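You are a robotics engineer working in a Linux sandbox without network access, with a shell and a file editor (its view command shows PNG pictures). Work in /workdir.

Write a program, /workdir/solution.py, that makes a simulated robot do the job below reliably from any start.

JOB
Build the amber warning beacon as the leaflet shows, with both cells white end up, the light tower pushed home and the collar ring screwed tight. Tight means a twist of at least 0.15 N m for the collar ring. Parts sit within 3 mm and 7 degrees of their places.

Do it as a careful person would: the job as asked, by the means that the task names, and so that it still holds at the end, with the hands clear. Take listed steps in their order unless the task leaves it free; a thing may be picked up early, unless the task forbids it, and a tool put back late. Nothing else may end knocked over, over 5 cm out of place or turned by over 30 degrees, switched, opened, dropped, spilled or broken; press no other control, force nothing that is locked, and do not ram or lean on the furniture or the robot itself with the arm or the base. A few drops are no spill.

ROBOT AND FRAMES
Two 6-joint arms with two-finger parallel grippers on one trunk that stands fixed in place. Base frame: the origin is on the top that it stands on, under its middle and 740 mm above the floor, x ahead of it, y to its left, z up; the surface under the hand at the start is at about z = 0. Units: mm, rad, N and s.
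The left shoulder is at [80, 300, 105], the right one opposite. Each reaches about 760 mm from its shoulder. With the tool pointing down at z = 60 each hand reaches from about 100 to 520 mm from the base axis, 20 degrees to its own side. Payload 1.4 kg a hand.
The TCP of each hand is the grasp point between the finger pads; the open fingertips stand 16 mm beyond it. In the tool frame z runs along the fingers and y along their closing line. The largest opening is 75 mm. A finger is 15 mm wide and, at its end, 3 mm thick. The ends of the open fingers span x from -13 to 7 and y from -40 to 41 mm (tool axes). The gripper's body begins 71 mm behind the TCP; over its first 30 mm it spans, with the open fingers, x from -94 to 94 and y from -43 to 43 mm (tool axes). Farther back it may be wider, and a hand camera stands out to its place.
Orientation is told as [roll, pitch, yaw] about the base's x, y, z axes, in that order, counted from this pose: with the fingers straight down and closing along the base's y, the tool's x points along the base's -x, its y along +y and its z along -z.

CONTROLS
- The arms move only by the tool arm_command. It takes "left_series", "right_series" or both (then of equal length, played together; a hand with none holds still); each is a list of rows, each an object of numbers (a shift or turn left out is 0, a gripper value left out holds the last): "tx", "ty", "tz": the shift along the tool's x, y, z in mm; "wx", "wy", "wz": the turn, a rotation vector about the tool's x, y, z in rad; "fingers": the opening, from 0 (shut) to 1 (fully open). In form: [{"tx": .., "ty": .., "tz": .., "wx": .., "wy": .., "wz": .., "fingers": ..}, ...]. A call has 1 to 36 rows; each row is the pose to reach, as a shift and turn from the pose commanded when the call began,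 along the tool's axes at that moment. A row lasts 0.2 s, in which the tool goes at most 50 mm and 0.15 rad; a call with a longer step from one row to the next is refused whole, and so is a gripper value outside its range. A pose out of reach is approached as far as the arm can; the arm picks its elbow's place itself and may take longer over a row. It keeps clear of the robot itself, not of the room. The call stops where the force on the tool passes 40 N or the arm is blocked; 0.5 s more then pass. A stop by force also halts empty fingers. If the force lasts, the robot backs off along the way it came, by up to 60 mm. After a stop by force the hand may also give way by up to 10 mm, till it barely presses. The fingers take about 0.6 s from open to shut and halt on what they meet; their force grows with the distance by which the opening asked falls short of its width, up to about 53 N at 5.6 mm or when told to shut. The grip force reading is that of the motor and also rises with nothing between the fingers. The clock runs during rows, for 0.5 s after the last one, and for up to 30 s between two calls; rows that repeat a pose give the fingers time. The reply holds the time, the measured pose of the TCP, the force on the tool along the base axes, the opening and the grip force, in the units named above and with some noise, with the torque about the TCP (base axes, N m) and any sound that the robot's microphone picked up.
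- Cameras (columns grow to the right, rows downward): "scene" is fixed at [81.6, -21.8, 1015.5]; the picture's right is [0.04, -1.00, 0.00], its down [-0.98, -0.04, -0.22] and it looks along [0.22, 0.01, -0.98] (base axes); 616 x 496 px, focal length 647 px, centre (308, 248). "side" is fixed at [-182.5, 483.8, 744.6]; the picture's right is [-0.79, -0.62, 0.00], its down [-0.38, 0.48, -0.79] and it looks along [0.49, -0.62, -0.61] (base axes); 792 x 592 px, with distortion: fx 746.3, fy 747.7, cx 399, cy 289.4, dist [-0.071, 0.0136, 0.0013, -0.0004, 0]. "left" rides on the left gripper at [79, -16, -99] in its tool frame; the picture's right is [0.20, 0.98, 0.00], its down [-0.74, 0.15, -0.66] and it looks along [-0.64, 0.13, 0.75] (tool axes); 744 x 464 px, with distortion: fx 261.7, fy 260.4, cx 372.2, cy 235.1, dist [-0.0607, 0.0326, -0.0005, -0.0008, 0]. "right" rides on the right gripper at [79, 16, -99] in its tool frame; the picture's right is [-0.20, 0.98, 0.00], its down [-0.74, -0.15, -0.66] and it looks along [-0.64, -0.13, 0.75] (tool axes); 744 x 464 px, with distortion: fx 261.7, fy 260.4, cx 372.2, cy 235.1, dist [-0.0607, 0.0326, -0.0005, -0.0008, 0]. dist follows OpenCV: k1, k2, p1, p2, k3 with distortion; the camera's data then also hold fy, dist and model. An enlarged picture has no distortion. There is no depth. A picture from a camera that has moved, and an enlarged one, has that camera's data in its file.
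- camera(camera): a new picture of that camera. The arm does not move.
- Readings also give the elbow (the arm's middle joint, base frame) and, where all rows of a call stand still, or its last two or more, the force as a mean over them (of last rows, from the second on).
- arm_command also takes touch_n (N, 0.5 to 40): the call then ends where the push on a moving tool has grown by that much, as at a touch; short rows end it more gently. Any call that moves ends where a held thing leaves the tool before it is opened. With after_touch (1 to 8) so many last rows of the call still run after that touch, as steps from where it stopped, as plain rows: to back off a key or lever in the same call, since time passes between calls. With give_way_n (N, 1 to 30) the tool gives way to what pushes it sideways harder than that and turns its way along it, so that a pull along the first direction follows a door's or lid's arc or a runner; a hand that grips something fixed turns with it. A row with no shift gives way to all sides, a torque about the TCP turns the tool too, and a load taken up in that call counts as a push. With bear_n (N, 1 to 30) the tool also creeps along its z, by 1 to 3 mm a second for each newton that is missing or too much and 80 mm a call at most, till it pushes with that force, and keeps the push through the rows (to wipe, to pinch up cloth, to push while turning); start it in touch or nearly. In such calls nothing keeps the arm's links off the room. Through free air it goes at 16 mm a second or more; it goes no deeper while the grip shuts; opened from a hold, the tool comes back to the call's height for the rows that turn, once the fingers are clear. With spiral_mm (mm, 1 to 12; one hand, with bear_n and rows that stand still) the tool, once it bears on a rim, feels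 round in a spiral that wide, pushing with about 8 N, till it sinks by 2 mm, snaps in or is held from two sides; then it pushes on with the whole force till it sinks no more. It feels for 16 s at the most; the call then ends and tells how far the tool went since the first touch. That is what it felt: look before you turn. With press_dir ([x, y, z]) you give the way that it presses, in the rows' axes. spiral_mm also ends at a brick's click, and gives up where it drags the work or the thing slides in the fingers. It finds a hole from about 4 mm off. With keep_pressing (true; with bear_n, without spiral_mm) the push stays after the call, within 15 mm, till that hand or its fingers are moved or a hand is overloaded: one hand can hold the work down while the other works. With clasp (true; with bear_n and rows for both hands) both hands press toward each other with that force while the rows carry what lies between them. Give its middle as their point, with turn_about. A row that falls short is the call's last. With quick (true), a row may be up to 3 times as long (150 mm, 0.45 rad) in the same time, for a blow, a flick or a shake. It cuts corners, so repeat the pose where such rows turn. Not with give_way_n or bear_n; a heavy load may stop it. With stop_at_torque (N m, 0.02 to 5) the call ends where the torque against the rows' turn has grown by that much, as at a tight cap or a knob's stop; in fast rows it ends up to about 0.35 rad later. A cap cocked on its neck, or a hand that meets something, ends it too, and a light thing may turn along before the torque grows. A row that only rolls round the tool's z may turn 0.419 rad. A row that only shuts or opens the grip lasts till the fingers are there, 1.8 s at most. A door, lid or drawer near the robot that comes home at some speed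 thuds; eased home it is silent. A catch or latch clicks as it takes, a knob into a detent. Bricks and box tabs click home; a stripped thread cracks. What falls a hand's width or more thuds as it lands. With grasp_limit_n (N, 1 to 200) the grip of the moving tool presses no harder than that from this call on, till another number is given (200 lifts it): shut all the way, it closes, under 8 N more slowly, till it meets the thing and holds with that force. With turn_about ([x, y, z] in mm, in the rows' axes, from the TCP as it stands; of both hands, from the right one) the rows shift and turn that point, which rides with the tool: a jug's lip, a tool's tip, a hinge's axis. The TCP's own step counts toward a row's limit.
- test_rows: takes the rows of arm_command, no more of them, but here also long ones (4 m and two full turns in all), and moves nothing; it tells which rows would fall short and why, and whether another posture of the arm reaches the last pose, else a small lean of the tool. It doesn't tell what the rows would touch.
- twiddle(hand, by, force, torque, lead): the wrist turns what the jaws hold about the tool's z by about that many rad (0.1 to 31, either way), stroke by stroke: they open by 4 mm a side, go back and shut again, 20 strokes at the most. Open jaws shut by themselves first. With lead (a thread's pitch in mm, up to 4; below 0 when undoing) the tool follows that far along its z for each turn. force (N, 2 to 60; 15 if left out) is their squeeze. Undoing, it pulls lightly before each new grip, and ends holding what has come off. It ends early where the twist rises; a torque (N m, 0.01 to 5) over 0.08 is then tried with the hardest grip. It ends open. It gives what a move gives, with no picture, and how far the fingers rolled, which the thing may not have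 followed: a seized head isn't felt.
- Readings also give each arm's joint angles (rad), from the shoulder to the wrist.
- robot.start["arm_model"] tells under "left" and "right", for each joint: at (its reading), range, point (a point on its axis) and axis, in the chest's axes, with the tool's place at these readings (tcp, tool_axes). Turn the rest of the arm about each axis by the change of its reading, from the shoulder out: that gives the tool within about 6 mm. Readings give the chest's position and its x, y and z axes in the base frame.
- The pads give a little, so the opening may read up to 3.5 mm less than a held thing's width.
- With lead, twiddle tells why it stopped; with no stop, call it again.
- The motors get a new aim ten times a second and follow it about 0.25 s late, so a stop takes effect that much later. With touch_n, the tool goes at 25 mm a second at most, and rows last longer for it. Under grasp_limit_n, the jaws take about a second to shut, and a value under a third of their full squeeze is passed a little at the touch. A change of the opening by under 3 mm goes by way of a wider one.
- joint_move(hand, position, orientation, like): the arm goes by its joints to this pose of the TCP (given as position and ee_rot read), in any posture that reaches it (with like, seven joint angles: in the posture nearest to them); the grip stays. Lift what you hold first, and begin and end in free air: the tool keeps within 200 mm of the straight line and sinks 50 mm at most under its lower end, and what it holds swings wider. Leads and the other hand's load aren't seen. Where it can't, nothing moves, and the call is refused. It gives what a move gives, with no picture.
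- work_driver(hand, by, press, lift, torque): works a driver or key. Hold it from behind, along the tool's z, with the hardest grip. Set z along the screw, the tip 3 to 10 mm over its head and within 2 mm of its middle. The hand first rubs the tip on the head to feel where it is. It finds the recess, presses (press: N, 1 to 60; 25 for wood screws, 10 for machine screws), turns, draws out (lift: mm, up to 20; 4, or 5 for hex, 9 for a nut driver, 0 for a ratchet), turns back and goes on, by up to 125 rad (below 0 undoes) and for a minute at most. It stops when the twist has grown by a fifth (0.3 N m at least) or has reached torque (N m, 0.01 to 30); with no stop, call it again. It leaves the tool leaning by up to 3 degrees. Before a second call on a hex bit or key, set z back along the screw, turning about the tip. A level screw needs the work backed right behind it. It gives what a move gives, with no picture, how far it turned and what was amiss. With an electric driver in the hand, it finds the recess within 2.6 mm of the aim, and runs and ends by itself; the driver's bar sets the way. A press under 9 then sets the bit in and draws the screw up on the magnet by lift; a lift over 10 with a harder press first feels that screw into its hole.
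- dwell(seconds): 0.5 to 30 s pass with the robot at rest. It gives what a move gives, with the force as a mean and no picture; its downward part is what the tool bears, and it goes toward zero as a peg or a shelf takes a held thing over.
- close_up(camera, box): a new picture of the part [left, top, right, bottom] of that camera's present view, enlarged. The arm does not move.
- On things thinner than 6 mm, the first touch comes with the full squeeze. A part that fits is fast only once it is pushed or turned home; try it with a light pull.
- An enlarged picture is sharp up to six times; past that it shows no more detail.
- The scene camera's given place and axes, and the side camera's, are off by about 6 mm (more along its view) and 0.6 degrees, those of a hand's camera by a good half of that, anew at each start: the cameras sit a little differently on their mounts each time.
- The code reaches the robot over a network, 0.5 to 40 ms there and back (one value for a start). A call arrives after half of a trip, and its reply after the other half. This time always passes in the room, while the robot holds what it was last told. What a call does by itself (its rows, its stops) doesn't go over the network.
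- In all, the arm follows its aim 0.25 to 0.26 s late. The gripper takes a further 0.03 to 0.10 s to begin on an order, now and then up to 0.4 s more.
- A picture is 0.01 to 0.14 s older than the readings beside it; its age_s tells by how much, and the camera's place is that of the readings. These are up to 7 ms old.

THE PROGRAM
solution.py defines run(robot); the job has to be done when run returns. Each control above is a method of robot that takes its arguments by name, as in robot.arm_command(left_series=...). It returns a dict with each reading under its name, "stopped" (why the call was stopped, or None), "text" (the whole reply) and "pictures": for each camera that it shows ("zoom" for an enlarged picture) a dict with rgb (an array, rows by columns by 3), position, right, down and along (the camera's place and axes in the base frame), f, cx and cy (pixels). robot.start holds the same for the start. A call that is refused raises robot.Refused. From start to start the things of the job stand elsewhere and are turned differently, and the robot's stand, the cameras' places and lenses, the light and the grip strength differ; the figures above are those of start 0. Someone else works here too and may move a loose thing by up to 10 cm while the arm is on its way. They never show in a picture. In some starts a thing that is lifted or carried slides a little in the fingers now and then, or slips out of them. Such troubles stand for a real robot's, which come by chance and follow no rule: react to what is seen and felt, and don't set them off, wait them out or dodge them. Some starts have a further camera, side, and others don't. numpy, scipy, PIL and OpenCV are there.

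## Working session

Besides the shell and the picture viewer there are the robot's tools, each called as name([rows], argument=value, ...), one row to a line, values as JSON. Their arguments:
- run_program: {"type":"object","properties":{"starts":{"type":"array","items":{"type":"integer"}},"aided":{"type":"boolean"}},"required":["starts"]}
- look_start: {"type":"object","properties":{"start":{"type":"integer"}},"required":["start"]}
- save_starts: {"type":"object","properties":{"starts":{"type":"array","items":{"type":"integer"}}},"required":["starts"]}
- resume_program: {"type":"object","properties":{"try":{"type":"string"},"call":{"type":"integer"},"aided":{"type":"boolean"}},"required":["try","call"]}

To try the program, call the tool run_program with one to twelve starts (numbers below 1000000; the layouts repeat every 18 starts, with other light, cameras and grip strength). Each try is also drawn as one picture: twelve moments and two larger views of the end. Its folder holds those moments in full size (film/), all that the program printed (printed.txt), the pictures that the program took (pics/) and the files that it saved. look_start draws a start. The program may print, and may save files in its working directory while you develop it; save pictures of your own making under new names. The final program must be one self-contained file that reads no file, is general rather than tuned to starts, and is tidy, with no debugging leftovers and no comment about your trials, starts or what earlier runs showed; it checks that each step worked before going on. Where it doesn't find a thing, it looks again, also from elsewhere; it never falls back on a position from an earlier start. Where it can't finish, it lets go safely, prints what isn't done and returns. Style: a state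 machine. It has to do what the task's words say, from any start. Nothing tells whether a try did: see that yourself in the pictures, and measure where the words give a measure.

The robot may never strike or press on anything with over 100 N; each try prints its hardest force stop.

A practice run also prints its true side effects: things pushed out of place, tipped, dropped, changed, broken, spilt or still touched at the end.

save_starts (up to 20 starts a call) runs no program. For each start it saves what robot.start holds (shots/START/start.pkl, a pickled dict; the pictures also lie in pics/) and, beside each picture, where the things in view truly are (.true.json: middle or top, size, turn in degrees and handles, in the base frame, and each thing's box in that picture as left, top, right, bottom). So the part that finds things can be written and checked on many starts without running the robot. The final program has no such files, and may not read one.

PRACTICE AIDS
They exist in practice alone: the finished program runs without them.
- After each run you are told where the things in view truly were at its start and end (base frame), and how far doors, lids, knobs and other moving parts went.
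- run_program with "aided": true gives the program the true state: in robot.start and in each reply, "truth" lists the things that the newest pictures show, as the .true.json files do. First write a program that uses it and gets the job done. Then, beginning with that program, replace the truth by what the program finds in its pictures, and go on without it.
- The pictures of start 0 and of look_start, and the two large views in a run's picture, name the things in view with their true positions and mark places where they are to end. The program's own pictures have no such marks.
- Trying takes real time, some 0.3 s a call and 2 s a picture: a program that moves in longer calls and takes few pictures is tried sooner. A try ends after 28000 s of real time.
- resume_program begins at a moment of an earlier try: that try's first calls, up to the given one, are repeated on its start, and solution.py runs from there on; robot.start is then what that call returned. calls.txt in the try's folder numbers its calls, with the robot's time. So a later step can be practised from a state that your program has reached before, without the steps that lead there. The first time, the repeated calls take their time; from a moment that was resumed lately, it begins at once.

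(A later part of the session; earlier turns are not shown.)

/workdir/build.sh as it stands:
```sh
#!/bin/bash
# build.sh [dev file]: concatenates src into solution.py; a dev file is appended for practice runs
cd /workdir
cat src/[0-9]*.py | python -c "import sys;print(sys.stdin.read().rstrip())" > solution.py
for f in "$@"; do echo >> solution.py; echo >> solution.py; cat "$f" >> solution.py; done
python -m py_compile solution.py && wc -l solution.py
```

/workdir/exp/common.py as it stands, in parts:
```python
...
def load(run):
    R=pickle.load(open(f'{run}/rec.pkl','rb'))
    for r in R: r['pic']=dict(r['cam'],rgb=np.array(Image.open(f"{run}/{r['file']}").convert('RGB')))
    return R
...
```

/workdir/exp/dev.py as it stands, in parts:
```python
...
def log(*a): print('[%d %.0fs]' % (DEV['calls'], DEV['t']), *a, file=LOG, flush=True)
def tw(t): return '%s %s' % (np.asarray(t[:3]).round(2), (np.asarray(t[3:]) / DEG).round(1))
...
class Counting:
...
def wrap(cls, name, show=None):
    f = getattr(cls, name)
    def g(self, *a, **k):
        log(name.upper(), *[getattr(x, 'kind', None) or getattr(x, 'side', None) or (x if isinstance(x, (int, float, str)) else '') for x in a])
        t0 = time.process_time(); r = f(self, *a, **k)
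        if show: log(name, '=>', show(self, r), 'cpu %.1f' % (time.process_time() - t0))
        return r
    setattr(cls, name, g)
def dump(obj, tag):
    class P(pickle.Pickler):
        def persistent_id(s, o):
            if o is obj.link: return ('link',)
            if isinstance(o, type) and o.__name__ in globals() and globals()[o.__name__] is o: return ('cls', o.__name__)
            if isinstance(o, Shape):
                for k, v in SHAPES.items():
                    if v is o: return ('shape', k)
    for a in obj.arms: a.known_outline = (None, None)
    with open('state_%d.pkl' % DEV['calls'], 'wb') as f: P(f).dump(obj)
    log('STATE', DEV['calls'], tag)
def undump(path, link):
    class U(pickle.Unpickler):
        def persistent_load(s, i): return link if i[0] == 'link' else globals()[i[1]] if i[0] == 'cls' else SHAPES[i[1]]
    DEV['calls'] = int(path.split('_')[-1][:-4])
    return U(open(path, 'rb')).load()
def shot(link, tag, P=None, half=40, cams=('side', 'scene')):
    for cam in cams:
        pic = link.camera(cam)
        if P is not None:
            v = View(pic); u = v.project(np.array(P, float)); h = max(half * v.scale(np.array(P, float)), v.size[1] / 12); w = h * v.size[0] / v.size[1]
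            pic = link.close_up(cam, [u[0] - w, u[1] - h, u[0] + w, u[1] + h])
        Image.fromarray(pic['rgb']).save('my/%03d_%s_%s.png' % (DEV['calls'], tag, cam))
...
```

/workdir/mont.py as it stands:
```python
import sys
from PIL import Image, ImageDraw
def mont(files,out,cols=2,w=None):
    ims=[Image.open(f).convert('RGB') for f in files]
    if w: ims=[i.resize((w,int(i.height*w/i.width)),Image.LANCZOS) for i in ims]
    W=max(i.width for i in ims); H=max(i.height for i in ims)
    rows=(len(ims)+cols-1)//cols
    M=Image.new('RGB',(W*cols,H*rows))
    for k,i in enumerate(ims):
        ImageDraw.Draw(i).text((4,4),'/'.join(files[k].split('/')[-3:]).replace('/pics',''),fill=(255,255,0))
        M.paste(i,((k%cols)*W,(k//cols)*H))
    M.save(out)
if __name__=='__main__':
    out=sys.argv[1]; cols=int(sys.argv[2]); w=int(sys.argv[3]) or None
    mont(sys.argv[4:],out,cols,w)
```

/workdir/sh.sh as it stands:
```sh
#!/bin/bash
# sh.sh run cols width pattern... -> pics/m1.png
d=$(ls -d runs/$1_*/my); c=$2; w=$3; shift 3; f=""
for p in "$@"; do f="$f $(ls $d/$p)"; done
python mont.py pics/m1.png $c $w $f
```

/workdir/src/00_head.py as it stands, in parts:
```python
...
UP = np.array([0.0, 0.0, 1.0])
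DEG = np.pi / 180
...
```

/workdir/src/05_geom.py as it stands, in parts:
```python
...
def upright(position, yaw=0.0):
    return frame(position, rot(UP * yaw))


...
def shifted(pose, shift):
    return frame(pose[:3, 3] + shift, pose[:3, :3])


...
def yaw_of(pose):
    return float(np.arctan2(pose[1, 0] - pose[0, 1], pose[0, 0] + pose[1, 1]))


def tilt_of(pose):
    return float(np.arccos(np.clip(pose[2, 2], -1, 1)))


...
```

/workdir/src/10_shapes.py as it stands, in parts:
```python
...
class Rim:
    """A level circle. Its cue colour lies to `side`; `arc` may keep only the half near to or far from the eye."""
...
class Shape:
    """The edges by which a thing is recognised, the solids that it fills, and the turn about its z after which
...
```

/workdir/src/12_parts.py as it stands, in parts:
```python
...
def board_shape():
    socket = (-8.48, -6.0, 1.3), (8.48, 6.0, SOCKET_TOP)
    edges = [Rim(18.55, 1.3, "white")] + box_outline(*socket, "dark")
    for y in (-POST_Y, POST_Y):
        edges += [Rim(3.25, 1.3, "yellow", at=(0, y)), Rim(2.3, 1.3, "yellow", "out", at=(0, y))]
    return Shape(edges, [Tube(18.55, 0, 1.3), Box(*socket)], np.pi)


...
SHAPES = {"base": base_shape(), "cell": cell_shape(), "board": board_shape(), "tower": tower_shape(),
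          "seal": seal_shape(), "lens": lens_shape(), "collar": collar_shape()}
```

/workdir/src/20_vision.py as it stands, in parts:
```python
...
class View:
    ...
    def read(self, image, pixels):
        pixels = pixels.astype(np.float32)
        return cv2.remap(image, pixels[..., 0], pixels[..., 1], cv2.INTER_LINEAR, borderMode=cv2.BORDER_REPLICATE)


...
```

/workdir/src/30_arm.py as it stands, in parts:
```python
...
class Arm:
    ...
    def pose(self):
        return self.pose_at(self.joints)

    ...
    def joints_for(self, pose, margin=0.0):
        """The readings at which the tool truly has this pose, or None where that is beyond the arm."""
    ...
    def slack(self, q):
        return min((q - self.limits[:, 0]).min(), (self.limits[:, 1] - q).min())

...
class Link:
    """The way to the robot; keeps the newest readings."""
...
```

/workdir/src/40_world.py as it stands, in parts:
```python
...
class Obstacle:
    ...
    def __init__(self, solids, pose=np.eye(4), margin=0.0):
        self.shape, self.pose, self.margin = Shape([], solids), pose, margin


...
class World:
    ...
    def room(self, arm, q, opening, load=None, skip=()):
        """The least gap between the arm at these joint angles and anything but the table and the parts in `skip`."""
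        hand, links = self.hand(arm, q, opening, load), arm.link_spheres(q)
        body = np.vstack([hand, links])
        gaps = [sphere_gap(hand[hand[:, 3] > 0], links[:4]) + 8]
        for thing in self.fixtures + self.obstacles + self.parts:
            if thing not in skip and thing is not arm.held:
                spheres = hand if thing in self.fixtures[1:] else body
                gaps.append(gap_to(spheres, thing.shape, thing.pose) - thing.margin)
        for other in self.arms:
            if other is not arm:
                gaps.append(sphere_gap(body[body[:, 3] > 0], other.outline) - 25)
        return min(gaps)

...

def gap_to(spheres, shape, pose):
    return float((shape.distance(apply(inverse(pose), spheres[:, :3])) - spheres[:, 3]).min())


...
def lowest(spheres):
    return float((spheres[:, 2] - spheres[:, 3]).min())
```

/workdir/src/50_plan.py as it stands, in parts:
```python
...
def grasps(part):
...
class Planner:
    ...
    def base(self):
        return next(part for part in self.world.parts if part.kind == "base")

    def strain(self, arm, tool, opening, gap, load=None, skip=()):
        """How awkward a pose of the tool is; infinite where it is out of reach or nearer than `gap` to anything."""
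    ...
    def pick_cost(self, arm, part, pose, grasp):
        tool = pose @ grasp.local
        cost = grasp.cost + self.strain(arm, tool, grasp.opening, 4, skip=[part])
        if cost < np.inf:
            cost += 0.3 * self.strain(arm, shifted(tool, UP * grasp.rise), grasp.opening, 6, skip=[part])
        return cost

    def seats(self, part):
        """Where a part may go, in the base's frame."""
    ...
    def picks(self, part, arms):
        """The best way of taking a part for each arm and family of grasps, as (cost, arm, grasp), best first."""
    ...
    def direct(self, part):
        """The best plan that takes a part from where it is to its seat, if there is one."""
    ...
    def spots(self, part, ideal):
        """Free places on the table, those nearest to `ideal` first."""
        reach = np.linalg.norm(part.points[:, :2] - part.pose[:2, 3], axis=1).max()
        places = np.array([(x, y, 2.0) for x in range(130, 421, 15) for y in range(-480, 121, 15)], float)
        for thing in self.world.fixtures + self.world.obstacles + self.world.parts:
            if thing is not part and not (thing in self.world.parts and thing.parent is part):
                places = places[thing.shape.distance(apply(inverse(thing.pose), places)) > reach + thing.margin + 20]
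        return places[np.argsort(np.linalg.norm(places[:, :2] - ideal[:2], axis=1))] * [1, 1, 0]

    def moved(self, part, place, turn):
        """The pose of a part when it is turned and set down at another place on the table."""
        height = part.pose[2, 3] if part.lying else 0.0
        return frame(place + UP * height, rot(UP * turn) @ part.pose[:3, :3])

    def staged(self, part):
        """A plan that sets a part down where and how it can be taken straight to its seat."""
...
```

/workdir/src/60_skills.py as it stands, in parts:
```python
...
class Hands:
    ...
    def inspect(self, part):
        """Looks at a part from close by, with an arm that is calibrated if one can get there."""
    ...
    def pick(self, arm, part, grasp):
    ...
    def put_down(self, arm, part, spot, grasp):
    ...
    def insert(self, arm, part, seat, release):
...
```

```bash
cd /workdir; grep -v "   arm r" runs/007_start0/log.txt | cut -c1-200 | head -50; ./sh.sh 007 4 480 '*.jpg' '*side.png'
```

```text
[94 0s] INSPECT board
[96 118s] look board q 0.97 n 149 moved [0.46 2.13 1.11] [ 0.1 -0.3 -0.2] sd [13.7 12.3  0.9] -> [424.5 114.1   1.1] yaw -21.2 tilt 0.4
[96 118s] direct 1.6626508961075461 ('right', (1, -24), 0, '[ 0.   0.  65.5] yaw 180.0 tilt 0.0') 0.05827773800000002
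[96 118s] PICK right board 
[101 124s] look board q 0.99 n 139 moved [ 0.16 -1.15  0.99] [ 0.1 -0.3 -0.2] sd [1.  1.  0.7] -> [424.9 113.    1.1] yaw -21.3 tilt 0.4
[105 126s] look board q 0.99 n 127 moved [ 0.76 -1.01  0.92] [ 0.1 -0.1 -0.1] sd [0.7 0.7 0.6] -> [425.5 112.7   1. ] yaw -21.4 tilt 0.3
[108 128s] look board q 0.98 n 122 moved [ 0.37 -0.84  0.14] [-0.  -0.1 -0.1] sd [0.6 0.6 0.6] -> [425.6 112.8   0.3] yaw -21.3 tilt 0.3
[112 132s] look board q 0.84 n 97 moved [0.56 1.19 0.83] [ 0.2 -0.4  0.1] sd [1.1 2.3 2.5] -> [426.3 114.   24.2] yaw -21.2 tilt 1.0
[112 132s] STATE 112 held
[112 132s] INSERT right board  0
[113 139s] ALIGN right board  20 1.5
[114 139s] look base q 0.80 n 245 moved [-1.02 -1.77  0.2 ] [-0.3  0.1  0.1] sd [0.8 0.8 0.6] -> [ 269.2 -302.     0.2] yaw -0.4 tilt 0.5
[114 139s] look board q 0.52 n 61 moved [0.06 0.63 0.  ] [-3.8  0.6 -0.7] sd [0.6 2.5 2.5] -> [ 272.8 -298.2   86.7] yaw 179.0 tilt 3.9
[116 140s] look base q 0.83 n 260 moved [ 0.19 -0.21 -0.05] [-0.1  0.   0.1] sd [0.6 0.7 0.6] -> [ 270.3 -300.6   -0. ] yaw -0.5 tilt 0.3
[116 140s] look board q 0.54 n 63 moved [ 0.05 -0.03  0.59] [-2.3  0.6 -0.7] sd [0.6 2.5 2.5] -> [ 270.2 -301.9   86.7] yaw 178.3 tilt 3.1
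[117 141s] ALIGN right board  11 0.45
[118 141s] look base q 0.82 n 245 moved [ 0.16 -0.58 -0.07] [-0.1 -0.   0. ] sd [0.6 0.6 0.6] -> [ 270.3 -301.    -0. ] yaw -0.5 tilt 0.3
[118 141s] look board q 0.55 n 64 moved [-0.01 -0.08  0.53] [-2.3  0.7 -0.8] sd [0.6 2.5 2.5] -> [ 270.7 -302.    78.1] yaw 178.4 tilt 2.5
[120 142s] look base q 0.80 n 239 moved [ 0.01 -0.29  0.02] [-0.1  0.   0. ] sd [0.5 0.6 0.6] -> [ 270.1 -300.7    0. ] yaw -0.6 tilt 0.3
[120 142s] look board q 0.55 n 64 moved [-0.01 -0.    0.45] [-1.8  0.6 -0.8] sd [0.6 2.5 2.5] -> [ 270.8 -301.1   77.7] yaw 178.8 tilt 2.2
[122 143s] look base q 0.79 n 241 moved [ 0.54  0.44 -0.2 ] [-0.1 -0.   0. ] sd [0.5 0.5 0.6] -> [ 270.7 -300.    -0.2] yaw -0.5 tilt 0.3
[122 143s] look board q 0.53 n 62 moved [-0.   -0.    0.46] [-1.9  0.6 -0.9] sd [0.6 2.5 2.5] -> [ 270.6 -300.4   76.4] yaw 178.6 tilt 2.2
[124 144s] look base q 0.79 n 241 moved [ 0.15  0.44 -0.15] [-0.1 -0.   0. ] sd [0.5 0.5 0.5] -> [ 270.3 -300.    -0.1] yaw -0.5 tilt 0.3
[124 144s] look board q 0.54 n 63 moved [-0.02 -0.    0.5 ] [-1.9  0.6 -0.7] sd [0.6 2.5 2.5] -> [ 270.4 -300.2   76.4] yaw 178.7 tilt 2.3
[126 146s] look base q 0.83 n 235 moved [ 0.15  0.17 -0.28] [-0.2 -0.   0.2] sd [1.9 1.9 0.6] -> [ 270.3 -300.2   -0.3] yaw -0.3 tilt 0.4
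[126 146s] look board q 0.57 n 62 moved [-0.03 -0.14  0.39] [-1.9  0.7 -0.8] sd [0.6 2.5 2.5] -> [ 270.9 -298.9   67.1] yaw 178.7 tilt 2.0
[126 146s] inserted [0.39 1.05 1.42] [ 0.3 -0.5 -0.3]
[128 146s] STATE 128 in
[131 150s] look base q 0.81 n 225 moved [-1.15 -0.7   0.22] [-0.1  0.1 -0.2] sd [0.7 0.7 0.6] -> [ 269.1 -300.9    0.2] yaw -0.5 tilt 0.4
[131 150s] look board q 0.76 n 103 moved [0.16 0.06 0.63] [ 0.3  0.2 -0.1] sd [1. 1. 2.] -> [ 269.6 -300.5   66.3] yaw 179.3 tilt 0.5
[131 150s] in base [ 0.2  0.1 66.1] yaw 179.9 tilt 0.4
[131 150s] STATE 131 board
[131 150s] INSPECT tower
[133 154s] look tower q 0.93 n 148 moved [-2.56  2.26  0.08] [0.1 0.2 0.4] sd [12.1 12.1  0.7] -> [ 386.9 -210.     6.7] yaw 144.6 tilt 90.0
[133 154s] direct inf None 0.03182260200000009
[133 154s] Traceback (most recent call last):
  File "solution.py", line 1412, in run
    part=get(H,kind); plan=fetch(H,part); H.plan=plan; dump(H,'held')
                           ~~~~~^^^^^^^^
  File "solution.py", line 1405, in fetch
    plan=H.planner.staged(part); log('staged',plan.arm.side,plan.grasp.family,ps(plan.spot),time.process_time()-t0)
  File "solution.py", line 1115, in staged
    raise Setback(f"no way to take the {part.kind} to its place")
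<run_path>.Setback: no way to take the tower to its place

[133 154s] errors [-0.64  1.01  0.35  2.56 -1.03  3.94] [ 8.64 -0.45 -4.34] base [ 269.9 -300.4   -0. ] yaw -0.5 tilt 0.3
```

View /workdir/pics/m1.png

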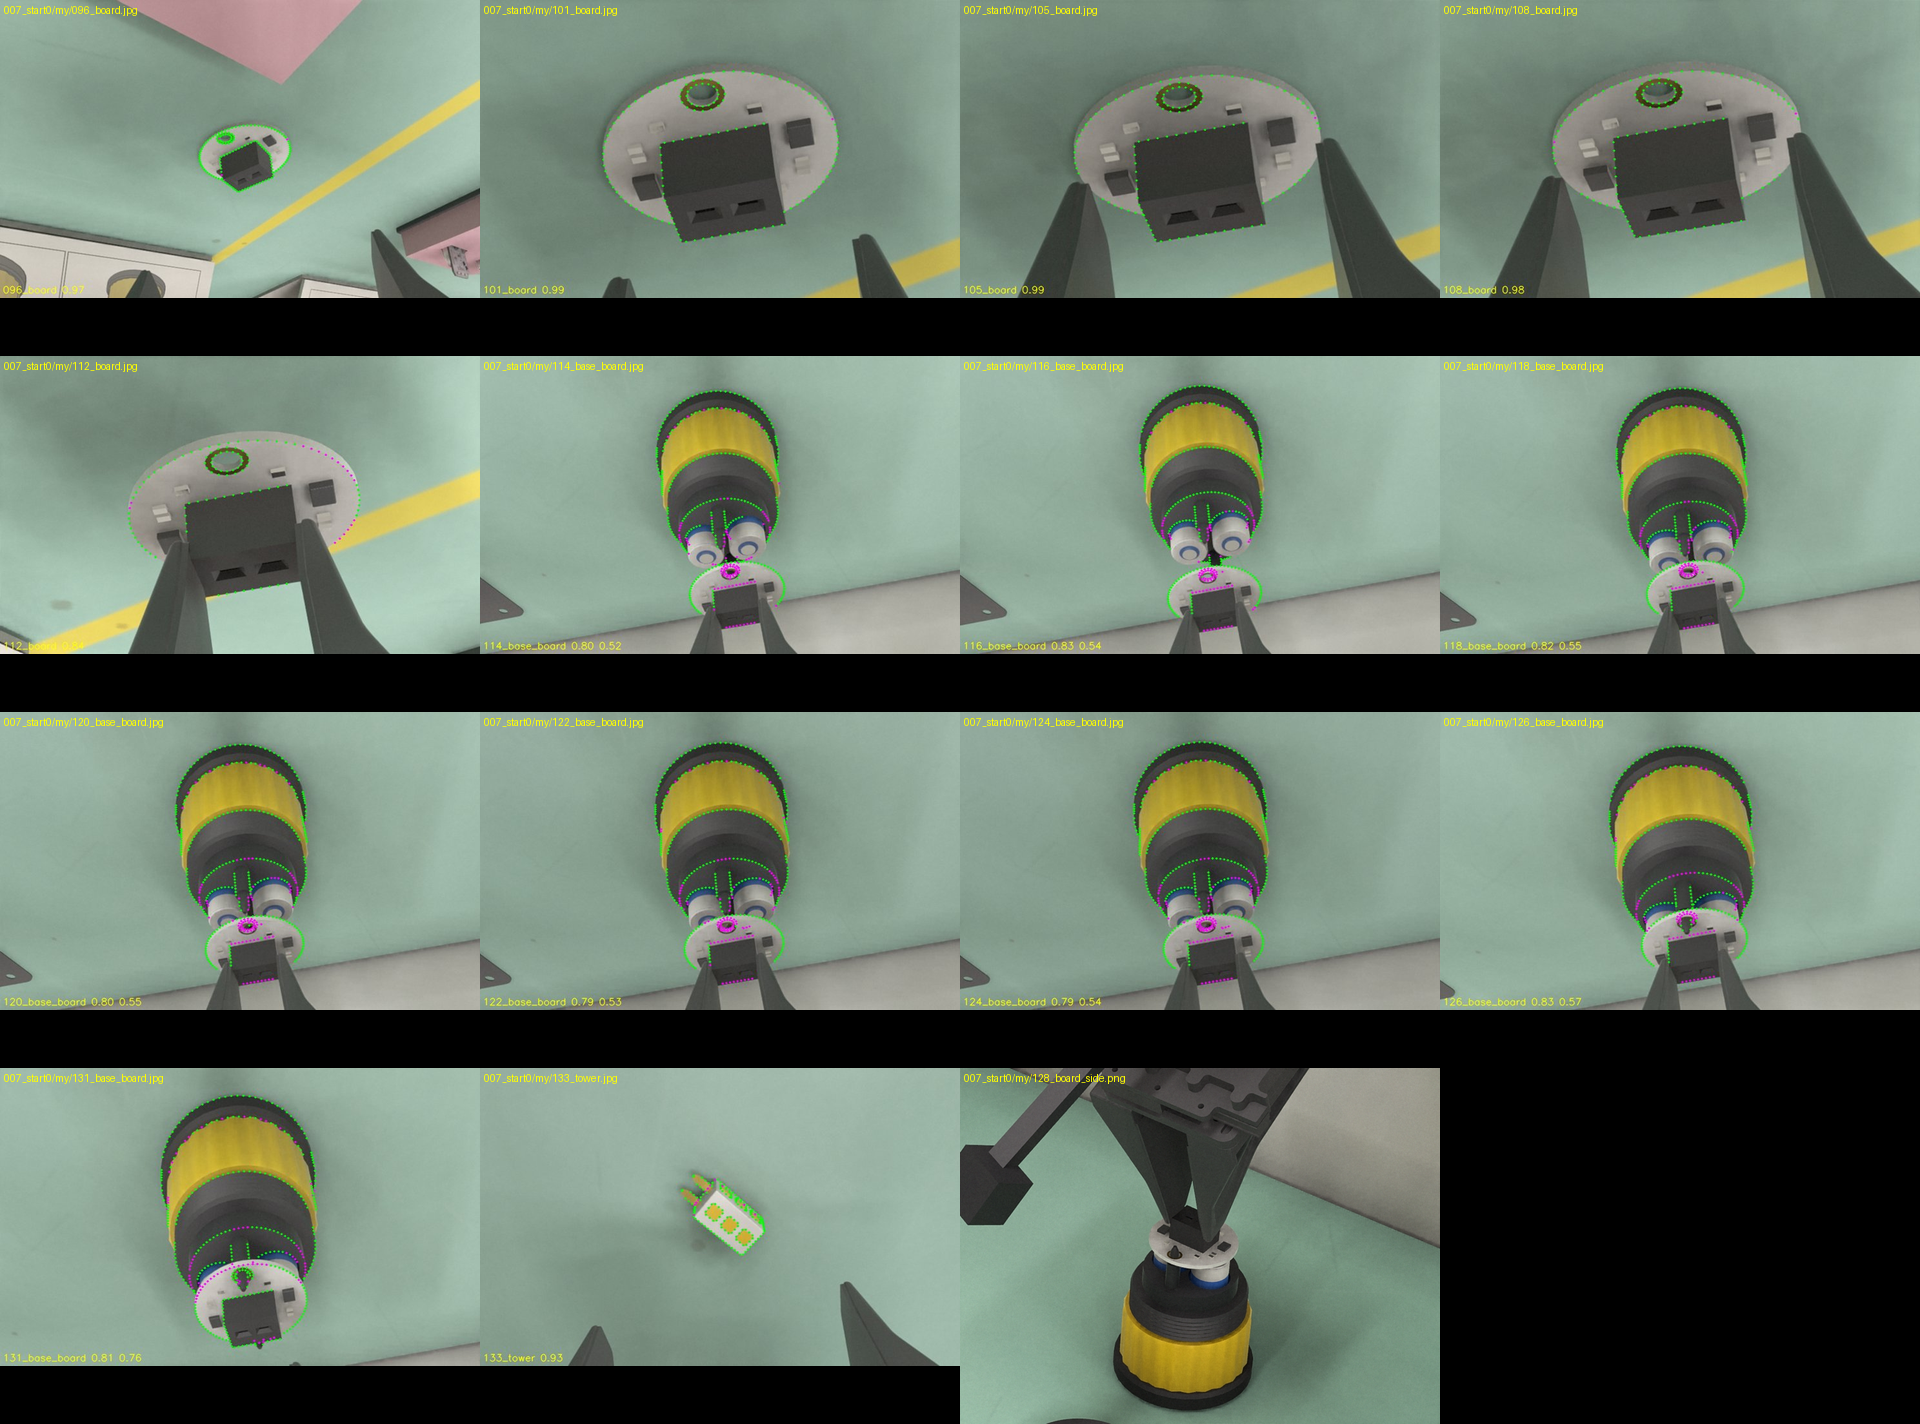

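```bash
cd /workdir; python - <<'E'
p='exp/dev.py'; s=open(p).read()
s=s.replace("    with open('state_%d.pkl'","    obj.saved_reply = {k: v for k, v in obj.link.reply.items() if k != 'pictures'}\n    with open('state_%d.pkl'")
open(p,'w').write(s)
E
cat >> exp/common.py <<'E'
class FakeLink:
    def __init__(s,start=0): s.reply=pickle.load(open(f'/workdir/shots/{start}/start.pkl','rb'))
def state(path):
    link=FakeLink()
    class U(pickle.Unpickler):
        def persistent_load(s,i): return link if i[0]=='link' else globals()[i[1]] if i[0]=='cls' else SHAPES[i[1]]
    H=U(open(path,'rb')).load(); link.reply={**link.reply,**getattr(H,'saved_reply',{})}; return H
def ps(p): return '%s yaw %.1f tilt %.1f'%(p[:3,3].round(1),yaw_of(p)/DEG,tilt_of(p)/DEG)
def get(H,kind): return next(p for p in H.world.parts if p.kind==kind)
E
cat > exp/t1.py <<'E'
exec(open('/workdir/exp/common.py').read())
H=state('/workdir/runs/007_start0/state_131.pkl'); P=H.planner; W=H.world; arm=H.arms[0]; t=get(H,'tower'); base=P.base
for g in grasps(t):
    out=[]
    for T in [t.pose]+[base.pose@s for s in P.seats(t)]:
        tool=T@g.local; q=arm.joints_for(tool,-3)
        if q is None: out.append('none'); continue
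        hand=W.hand(arm,q,17)
        out.append(f"{(q/DEG).round()} slack {arm.slack(q)/DEG:.0f} low {lowest(hand):.1f} room {W.room(arm,q,17,skip=[t]):.1f}")
    print(g.family,*out,sep=' | ')
E
python exp/t1.py
```

```text
(0, -35) | [ 23.  41.  77.  91.  18. 149.] slack -31 low 1.8 room -2.5 | [ 41.  19. 118.  82.  39. -39.] slack 6 low 53.8 room 4.1 | [-40.  18. 119.  82. -37.  32.] slack 6 low 54.7 room 4.2
(0, -30) | [ 22.  36.  83.  85.  16. 147.] slack -29 low 1.8 room 5.2 | [ 42.  23. 118.  84.  41. -35.] slack 4 low 43.6 room -5.8 | [-40.  22. 118.  84. -39.  28.] slack 4 low 44.5 room 3.3
(0, -24) | [ 20.  31.  90.  78.  14. 144.] slack -26 low 1.8 room 14.8 | [ 42.  28. 117.  87.  43. -29.] slack 1 low 31.9 room -27.9 | [-41.  28. 118.  86. -41.  22.] slack 2 low 32.7 room 2.2
(0, -12) | [ 17.  21. 103.  64.   8. 138.] slack -20 low 1.8 room 35.1 | [ 43.  39. 116.  93.  47. -18.] slack -5 low 10.3 room -55.9 | [-42.  39. 117.  92. -45.  11.] slack -4 low 11.0 room 0.2
(0, 0) | [ 12.  13. 115.  50.   1. 134.] slack -16 low 1.8 room 27.4 | [ 42.  51. 115. 101.  49.  -6.] slack -13 low -12.0 room -58.8 | [-41.  50. 115. 100. -48.  -2.] slack -12 low -11.3 room -0.2
(0, 12) | [  7.   7. 125.  38.  -8. 129.] slack -11 low 1.8 room 16.4 | [ 40.  62. 113. 109.  50.   8.] slack -21 low -35.2 room -74.8 | [-39.  61. 114. 109. -49. -16.] slack -21 low -34.3 room -0.5
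(0, 24) | [  2.   3. 135.  25. -18. 126.] slack -8 low 1.8 room 1.9 | [ 37.  73. 112. 118.  49.  23.] slack -30 low -63.8 room -47.0 | [-36.  72. 113. 118. -47. -32.] slack -30 low -62.7 room -3.6
(0, 30) | [ -1.   2. 139.  18. -23. 124.] slack -6 low 1.8 room -7.5 | [ 35.  77. 112. 123.  47.  31.] slack -35 low -78.0 room -37.6 | [-33.  77. 113. 122. -46. -40.] slack -34 low -77.0 room -8.2
(0, 35) | [ -3.   3. 142.  12. -28. 123.] slack -5 low 1.8 room -10.5 | [ 32.  81. 112. 126.  46.  38.] slack -38 low -88.8 room -28.3 | [-31.  81. 113. 126. -44. -46.] slack -38 low -87.9 room -11.9
(1, -35) | [  9.   3. 129.  19. -24. -44.] slack 46 low 1.8 room -11.3 | [  41.   66.  115.  134.   40. -151.] slack -46 low -75.1 room -63.3 | [-40.  65. 116. 133. -38. 143.] slack -45 low -74.6 room -0.2
(1, -30) | [ 11.   6. 124.  24. -20. -43.] slack 51 low 1.8 room -7.9 | [  42.   62.  115.  132.   42. -155.] slack -44 low -70.1 room -64.4 | [-41.  61. 116. 131. -40. 147.] slack -43 low -69.5 room -0.1
(1, -24) | [ 13.   9. 119.  30. -15. -43.] slack 56 low 1.8 room -3.7 | [  43.   57.  115.  129.   44. -161.] slack -43 low -62.6 room -54.0 | [-42.  56. 116. 128. -42. 152.] slack -40 low -61.9 room 0.4
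(1, -12) | [ 18.  17. 108.  42.  -7. -40.] slack 46 low 1.8 room 17.1 | [  43.   46.  115.  123.   47. -172.] slack -54 low -43.6 room -51.1 | [-42.  46. 116. 122. -46. 164.] slack -46 low -42.7 room 2.1
(1, 0) | [ 21.  26.  96.  55.   0. -38.] slack 33 low 1.8 room 30.8 | [ 42.  35. 115. 116.  50. 175.] slack -57 low -19.8 room -26.3 | [ -41.   35.  116.  115.  -48. -183.] slack -65 low -18.8 room 3.9
(1, 12) | [ 24.  37.  83.  68.   6. -34.] slack 20 low 1.8 room 23.0 | [ 40.  25. 115. 108.  50. 161.] slack -43 low 7.8 room -14.1 | [ -38.   24.  116.  108.  -49. -168.] slack -50 low 8.9 room 4.1
(1, 24) | [ 26.  48.  68.  82.  12. -31.] slack 6 low 1.8 room 7.9 | [ 36.  14. 116. 100.  48. 146.] slack -28 low 38.0 room 4.5 | [ -35.   13.  117.   99.  -47. -153.] slack -35 low 39.2 room 4.5
(1, 30) | [ 27.  54.  60.  89.  14. -29.] slack -1 low 1.8 room -5.1 | [ 34.   9. 116.  96.  47. 139.] slack -21 low 53.6 room 3.2 | [ -32.    8.  117.   95.  -45. -145.] slack -27 low 54.8 room 4.8
(1, 35) | [ 28.  60.  53.  96.  15. -27.] slack -8 low 1.8 room -17.7 | [ 32.   5. 117.  92.  45. 133.] slack -15 low 66.8 room 2.3 | [ -30.    4.  117.   92.  -43. -139.] slack -21 low 68.0 room 5.0
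```

```bash
cd /workdir; cat > exp/t2.py <<'E'
exec(open('/workdir/exp/common.py').read())
H=state('/workdir/runs/007_start0/state_131.pkl'); P=H.planner; W=H.world; arm=H.arms[0]; t=get(H,'tower'); base=P.base; arm.errors*=0
W.obstacles=[]; W.parts=[p for p in W.parts if p.fitted or p is base]
G={g.family:g for g in grasps(t)}
def sl(tool):
    q=arm.joints_for(tool,-3)
    if q is None: return '  .'
    r=W.room(arm,q,17)
    return '%3.0f'%(arm.slack(q)/DEG) if r>1 else '  x'
for fam in ((0,-35),(0,-30),(1,35)):
  print('insert',fam,'base yaw 0..180 step 15')
  for r in range(180,480,30):
    row=[]
    for yaw in range(0,181,15):
        base.mark.pose=upright([60+r,-300,0],yaw*DEG); row.append(sl(shifted(base.pose@upright([0,0,77]),UP*15)@G[fam].local))
    print(r,' '.join(row))
W.parts=[]
for fam in ((0,-35),(1,35),(0,0)):
  print('pick',fam,'foot direction 0..180 step 15')
  f0=np.arctan2(-t.pose[1,2],-t.pose[0,2])
  for r in range(120,580,40):
    print(r,' '.join(sl(P.moved(t,np.array([60+r,-300,0.]),yaw*DEG-f0)@G[fam].local) for yaw in range(0,181,15)))
E
python exp/t2.py
```

```text
insert (0, -35) base yaw 0..180 step 15
180  -0   5  11  15   x   x   x   x   x  15  11   5  -0
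210   0   8  17  26  17   x   x   x  17  26  17   8   0
240   1  11  23  28   2 -30   x -30   2  28  23  11   1
270   0  13  29  19 -10 -37 -62 -37 -10  19  29  13   0
300  -1  15  33  10 -17 -41 -62 -41 -17  10  33  15  -1
330  -2  16  31   4 -22 -43 -62 -43 -22   4  31  16  -2
360  -4  16  26  -1 -25 -45 -62 -45 -25  -1  26  16  -4
390  -8  16  22  -5 -28 -46 -62 -46 -28  -5  22  16  -8
420 -13  15  18  -8 -30 -47 -62 -47 -30  -8  18  15 -13
450   .  13  15 -10 -31 -48 -62 -48 -31 -10  15  13   .
insert (0, -30) base yaw 0..180 step 15
180  -2   4  10  15   x   x   x   x   x  15  10   4  -2
210  -2   6  16  26  14   x   x   x  14  26  16   6  -2
240  -2   9  22  27   2   x   .   x   2  27  22   9  -2
270  -3  11  28  21 -11 -39   . -39 -11  21  28  11  -3
300  -4  13  29  10 -19 -43   . -43 -19  10  29  13  -4
330  -5  14  28   3 -24 -45 -62 -45 -24   3  28  14  -5
360  -8  14  27  -3 -28 -47 -62 -47 -28  -3  27  14  -8
390 -11  14  22  -7 -31 -48 -62 -48 -31  -7  22  14 -11
420 -17  14  18 -11 -32 -49 -62 -49 -32 -11  18  14 -17
450   .  12  15 -13 -34 -49 -62 -49 -34 -13  15  12   .
insert (1, 35) base yaw 0..180 step 15
180 -22  -9   4  16  29   x   x   x  29  16   4  -9 -22
210 -17  -2  13  29  29  24   x   x  29  29  13  -2 -17
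240 -14   4  21  36  30  25  23  25  30  36  21   4 -14
270 -10   8  27  38  32  27  25  27  32  38  27   8 -10
300  -7  11  32  39  35  30  28  30  35  39  32  11  -7
330  -7  13  34  40  39  34  32  34  39  40  34  13  -7
360  -9  13  34  41  44  38  37  38  44  41  34  13  -9
390 -12  13  35  42  49  44  42  44  49  42  35  13 -12
420 -16  12  35  43  55  50  48  50  55  43  35  12 -16
450   .   9  36  44  56  56  54  56  56  44  36   9   .
pick (0, -35) foot direction 0..180 step 15
120   x   x   x   x  16   2 -10 -21 -30 -39 -47 -55 -62
160   x   x   x  20  24  12  -3 -15 -26 -36 -45 -54 -62
200   x   x  19  23  29  19   3 -11 -23 -34 -44 -53 -62
240  19  20  24  29  35  23   6  -8 -21 -33 -43 -53 -62
280  26  27  30  36  43  27   9  -6 -20 -32 -42 -52 -62
320  33  34  38  43  48  29  11  -4 -18 -31 -42 -52 -62
360  41  42  46  52  49  31  13  -3 -17 -30 -41 -52 -62
400  50  52  55  60  48  33  15  -2 -16 -29   .   .   .
440  60  62  66  57  45  29  13  -3   .   .   .   .   .
480  71  69  63  53  40  23   4   .   .   .   .   .   .
520  67  65  59  48  33  13   .   .   .   .   .   .   .
560  61  59  52  40   .   .   .   .   .   .   .   .   .
pick (1, 35) foot direction 0..180 step 15
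120   x   x   x   x  21  27  27  24  22  19  18  17  16
160   x   x   x  15  23  31  28  24  20  17  14  13  12
200   .   .   8  17  27  36  29  23  18  13  10   8   7
240   . -29  -2  21  32  38  29  21  15   9   5   2   1
280 -62 -35 -10  12  31  39  28  19  10   3  -2  -5  -7
320 -62 -39 -16   6  26  39  26  15   5  -4 -11 -17 -19
360 -62 -41 -19   2  22  37  23   9  -3 -17   .   .   .
400 -62 -42 -22  -1  18  35  18   2   .   .   .   .   .
440 -62 -43 -24  -4  16  31  12   .   .   .   .   .   .
480 -62 -44 -25  -6  14  25   .   .   .   .   .   .   .
520 -62 -45 -26  -8  12  16   .   .   .   .   .   .   .
560 -62 -45 -27  -9  10   .   .   .   .   .   .   .   .
pick (0, 0) foot direction 0..180 step 15
120   x   x   x   x  26  24  23  22  14   x   x   x   x
160   x   x  34  33  32  31  29  26  10  -7 -24 -43 -62
200  38  38  38  38  37  37  36  23   7  -9 -26 -44 -62
240  37  38  38  38  38  38  36  21   6 -11 -27 -45 -62
280  36  36  36  36  37  37  35  20   5 -12 -28 -45 -62
320  33  33  33  34  34  35  34  19   4 -12 -29 -45 -62
360  29  29  29  30  31  32  32  18   3 -13 -29 -45 -62
400  23  24  24  25  26  27  28  18   2 -13 -29 -46 -62
440  15  16  16  18  19  21  22  17   2 -14 -30 -46 -62
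480   .   .   .   .   8  11  14  16   2 -14 -30 -46 -62
520   .   .   .   .   .   .   .   .   . -14 -30 -46 -62
560   .   .   .   .   .   .   .   .   .   .   .   .   .
```

```bash
cd /workdir; cat > exp/t1.py <<'E'
exec(open('/workdir/exp/common.py').read())
H=state('/workdir/runs/007_start0/state_131.pkl'); P=H.planner; W=H.world; arm=H.arms[0]; t=get(H,'tower'); base=P.base
g=grasps(t)[0]
for s in P.seats(t):
  for h in (0,20):
    tool=shifted(base.pose@s@g.local,UP*h); q=arm.joints_for(tool,-3)
    print(arm.slack(q)/DEG,arm.slack(q+arm.errors[:6])/DEG,W.room(arm,q,17,skip=[t]),P.strain(arm,tool,17,1,skip=[t]))
print(P.picks(t,H.arms)[:4])
E
python exp/t1.py
```

```text
5.61252439073529 3.0539125045916404 4.1254089600813675 1.2375212643951072
1.1945322352184011 -1.3640796509252486 22.130540533251853 inf
6.351722381317479 3.7931104951738286 4.2067066893482465 1.111080088009592
1.8971757018150348 -0.661436184328615 22.401011739188952 inf
[(np.float64(2.4421607348078065), <__main__.Arm object at 0x7f4eff35c830>, <__main__.Grasp object at 0x7f4eff34ed50>), (np.float64(2.795986668081064), <__main__.Arm object at 0x7f4eff35c830>, <__main__.Grasp object at 0x7f4eff34ecd0>), (np.float64(3.2273987637067165), <__main__.Arm object at 0x7f4eff35c830>, <__main__.Grasp object at 0x7f4eff34ec50>)]
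```

```bash
cd /workdir; python - <<'E'
p='src/12_parts.py'; s=open(p).read()
s=s.replace('''edges = [Rim(18.55, 1.3, "white")] + box_outline''','''edges = [Rim(18.55, 1.3, "white", "in", "far"), Rim(18.55, -0.2, "white", "up", "near")] + box_outline''')
open(p,'w').write(s)
p='src/40_world.py'; s=open(p).read()
s=s.replace("self.shape, self.pose, self.margin = Shape([], solids), pose, margin","self.shape, self.pose, self.margin, self.parent = Shape([], solids), pose, margin, None")
s=s.replace("""        for thing in self.fixtures + self.obstacles + self.parts:
            if thing not in skip and thing is not arm.held:""","""        skip = [*skip, arm]
        for thing in self.fixtures + self.obstacles + self.parts:
            if not carried_by(thing, skip):""")
s=s.replace("def gap_to(",'''def carried_by(thing, others):
    """Whether a thing is one of the others, or rides on one of them."""
    return thing in others or (getattr(thing, "parent", None) is not None and carried_by(thing.parent, others))


def gap_to(''')
open(p,'w').write(s)
p='src/50_plan.py'; s=open(p).read()
s=s.replace("if thing is not part and not (thing in self.world.parts and thing.parent is part):","if not carried_by(thing, [part]):")
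open(p,'w').write(s)
E
cat > exp/ecommon.py <<'E'
for n in ('pick','insert','align','put_down','inspect','calibrate'): wrap(Hands,n)
def get(H,kind): return next(p for p in H.world.parts if p.kind==kind)
def fetch(H,part):
    for k in range(3):
        H.inspect(part); t0=time.process_time(); cost,plan=H.planner.direct(part); log('direct',cost,plan and (plan.arm.side,plan.grasp.family,plan.release,ps(plan.seat)),time.process_time()-t0)
        if cost<2.5 and plan.arm.calibrated: break
        plan=H.planner.staged(part); log('staged',plan.arm.side,plan.grasp.family,ps(plan.spot),time.process_time()-t0)
        H.pick(plan.arm,part,plan.grasp); H.put_down(plan.arm,part,plan.spot,plan.grasp)
    H.pick(plan.arm,part,plan.grasp); return plan
E
cat > exp/e2.py <<'E'
def run(robot):
    link=Link(Counting(robot)); H=undump('/workdir/runs/007_start0/state_131.pkl',link); W=H.world; arm=H.arms[0]; base=H.planner.base
    for o in W.obstacles+W.fixtures: o.parent=None
    try:
        spot=upright([300,-300,0],-30*DEG)
        best=min(((H.planner.pick_cost(arm,base,base.pose,g)+H.planner.pick_cost(arm,base,spot,g),i,g) for i,g in enumerate(grasps(base))))
        H.pick(arm,base,best[2]); H.put_down(arm,base,spot,best[2]); dump(H,'moved')
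        for kind in ('tower',):
            part=get(H,kind); plan=fetch(H,part); H.plan=plan; dump(H,'held')
            t=H.insert(arm,part,plan.seat,3); log('inserted',tw(t)); shot(link,kind,base.pose[:3,3]+[0,0,70],60,['side']); dump(H,'in')
    except Exception: log(traceback.format_exc()); print(traceback.format_exc())
    log('errors',arm.errors[:6]/DEG,arm.errors[6:9],'base',ps(base.pose))
E
./build.sh exp/dev.py exp/ecommon.py exp/e2.py
```

```text
1428 solution.py
```

resume_program(try="runs/007_start0", call=131, aided=true)

```text
start 0: the program ran to its end; ended at 203 s after 43 calls; force stops 0; side effects: none; picture: runs/008_start0/film.png
truly, at the start (base frame, mm): beacon base middle [424.0, -110.0, 37.0], turned 5.0 degrees; blue cell middle [445.0, -30.0, 14.0], turned -137.0 degrees; blue cell middle [162.0, -1.0, 14.0], turned 59.0 degrees; round flasher board middle [424.0, 112.0, 6.0], turned -21.0 degrees; seal ring middle [268.0, 46.0, 27.0], turned 92.0 degrees; amber lens middle [313.0, -100.0, 31.0], turned 10.0 degrees; light tower middle [394.0, -206.0, 7.0], turned 144.0 degrees; collar ring middle [260.0, -204.0, 10.0], turned -178.0 degrees; flasher board middle [416.0, 314.0, 21.0], turned -90.0 degrees; flasher board middle [372.0, 314.0, 21.0], turned -90.0 degrees; flasher board middle [416.0, 266.0, 21.0], turned -90.0 degrees; flasher board middle [372.0, 266.0, 21.0], turned -90.0 degrees; parts holder middle [393.0, 290.0, 10.0], turned -90.0 degrees; red lens middle [388.0, 410.0, 22.0], turned -94.0 degrees; speaker middle [273.0, 290.0, 9.0], turned 90.0 degrees; light bar base middle [273.0, 455.0, 16.0], turned -90.0 degrees
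truly, at the end (base frame, mm): beacon base middle [304.0, -302.0, 37.0], turned -30.0 degrees; blue cell middle [296.0, -298.0, 52.0], turned -13.0 degrees; blue cell middle [312.0, -307.0, 52.0], turned -73.0 degrees; round flasher board middle [305.0, -302.0, 72.0], turned 150.0 degrees; seal ring middle [268.0, 46.0, 27.0], turned 92.0 degrees; amber lens middle [313.0, -100.0, 31.0], turned 10.0 degrees; light tower middle [371.0, -236.0, 7.0], turned -5.0 degrees; collar ring middle [260.0, -204.0, 10.0], turned -178.0 degrees; flasher board middle [416.0, 314.0, 21.0], turned -90.0 degrees; flasher board middle [372.0, 314.0, 21.0], turned -90.0 degrees; flasher board middle [416.0, 266.0, 21.0], turned -90.0 degrees; flasher board middle [372.0, 266.0, 21.0], turned -90.0 degrees; parts holder middle [393.0, 290.0, 10.0], turned -90.0 degrees; red lens middle [388.0, 410.0, 22.0], turned -94.0 degrees; speaker middle [273.0, 290.0, 9.0], turned 90.0 degrees; light bar base middle [273.0, 455.0, 16.0], turned -90.0 degrees
Traceback (most recent call last):
  File "solution.py", line 1425, in run
    part=get(H,kind); plan=fetch(H,part); H.plan=plan; dump(H,'held')
                           ~~~~~^^^^^^^^
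  File "solution.py", line 1414, in fetch
    H.pick(plan.arm,part,plan.grasp); return plan
    ~~~~~~^^^^^^^^^^^^^^^^^^^^^^^^^^
  File "solution.py", line 1362, in g
    t0 = time.process_time(); r = f(self, *a, **k)
                                  ~^^^^^^^^^^^^^^^
  File "solution.py", line 1237, in pick
    pose, = self.must_see(arm, part)
            ~~~~~~~~~~~~~^^^^^^^^^^^
  File "solution.py", line 1207, in must_see
    raise Setback(f"the {part.kind} is not where it was expected")
<run_path>.Setback: the tower is not where it was expected
```

```bash
cd /workdir; grep -v "   arm r" runs/008_start0/log.txt | cut -c1-200 | head -32; ./sh.sh 008 4 480 '*.jpg'
```

```text
[131 0s] PICK right base 
[133 153s] look base q 0.70 n 177 moved [ 0.32 -0.64  0.17] [ 0.1  0.1 -0.1] sd [0.7 0.7 0.6] -> [ 270.2 -301.1    0.1] yaw -0.6 tilt 0.3
[136 156s] look base q 0.79 n 206 moved [ 0.65  0.88 -0.29] [-0.  -0.  -0.2] sd [0.7 0.6 0.6] -> [ 270.6 -299.7   -0.3] yaw -0.6 tilt 0.3
[138 157s] look base q 0.80 n 210 moved [ 0.39  0.69 -0.15] [ 0.  -0.  -0.2] sd [0.6 0.6 0.6] -> [ 270.5 -299.7   -0.2] yaw -0.7 tilt 0.2
[142 162s] look base q 0.77 n 188 moved [-0.03  0.   -0.11] [ 0.   0.1 -0.8] sd [2.4 0.9 2.5] -> [ 271.8 -300.6   59.5] yaw -1.4 tilt 1.2
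[142 162s] PUT_DOWN right base  
[144 164s] look base q 0.77 n 190 moved [-0.02 -0.01  0.04] [-0.   0.  -0.8] sd [1.8 1.8 2.5] -> [ 298.9 -299.6   64.1] yaw -30.1 tilt 0.2
[149 170s] look base q 0.76 n 188 moved [ 0.25 -0.7   0.51] [ 0.   0.2 -0.8] sd [3.1 3.2 0.6] -> [ 300.2 -300.7    0.5] yaw -30.8 tilt 0.2
[149 170s] STATE 149 moved
[149 170s] INSPECT tower
[151 174s] look tower q 0.92 n 147 moved [-2.83  1.19  0.01] [0.1 0.1 0.3] sd [12.1 12.1  0.7] -> [ 386.6 -211.     6.7] yaw 144.5 tilt 90.0
[151 174s] direct inf None 0.0313161510000004
[151 174s] staged right (1, -12) [ 370.  -225.     6.7] yaw -5.7 tilt 90.0 0.19787300200000013
[151 174s] PICK right tower 
[154 178s] look tower q 0.96 n 95 moved [ 0.74 -0.05 -0.02] [0. 0. 0.] sd [0.8 0.7 0.6] -> [ 387.4 -211.1    6.6] yaw 144.3 tilt 90.0
[157 180s] look tower q 0.95 n 94 moved [ 0.05 -0.82 -0.53] [ 0.   0.  -0.1] sd [0.6 0.6 0.6] -> [ 387.1 -212.     6.1] yaw 144.3 tilt 90.0
[159 181s] look tower q 0.95 n 94 moved [ 0.14 -1.18 -0.59] [-0.   0.  -0.1] sd [0.6 0.6 0.6] -> [ 387.2 -212.6    6. ] yaw 144.3 tilt 90.0
[163 185s] look tower q 0.87 n 69 moved [ 0.63  0.6  -0.92] [ 0.6 -0.1  0.7] sd [1.5 2.1 2.5] -> [ 386.5 -212.4   25.4] yaw 145.6 tilt 89.9
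[163 185s] PUT_DOWN right tower  
[165 191s] look tower q 0.92 n 73 moved [-0.14 -0.47 -0.47] [-0.8  0.5  0.1] sd [0.6 2.5 2.5] -> [ 371.3 -223.8   32.1] yaw -5.5 tilt 89.4
[170 196s] look tower q 0.96 n 95 moved [-1.57 -1.57  0.06] [-0.1  0.   0. ] sd [3.3 3.4 0.6] -> [ 368.4 -226.6    6.7] yaw -5.7 tilt 89.9
[170 196s] INSPECT tower
[172 200s] look tower q 0.93 n 148 moved [-0.18  0.35  0.41] [-0.1  0.1  0.3] sd [0.7 0.8 0.6] -> [ 368.4 -226.     7.1] yaw -5.5 tilt 89.9
[172 200s] direct 1.4083704533636343 ('right', (0, -30), 0, '[ 0.   0.  77.1] yaw 180.0 tilt 0.0') 0.06607663299999977
[172 200s] PICK right tower 
[174 203s] look tower q 0.00 n 0 moved [-0.02 -0.   -0.  ] [-0.  0. -0.] sd [0.7 0.7 0.6] -> [ 368.6 -226.2    6.7] yaw -5.5 tilt 90.0
[174 203s] Traceback (most recent call last):
  File "solution.py", line 1425, in run
    part=get(H,kind); plan=fetch(H,part); H.plan=plan; dump(H,'held')
                           ~~~~~^^^^^^^^
  File "solution.py", line 1414, in fetch
    H.pick(plan.arm,part,plan.grasp); return plan
```

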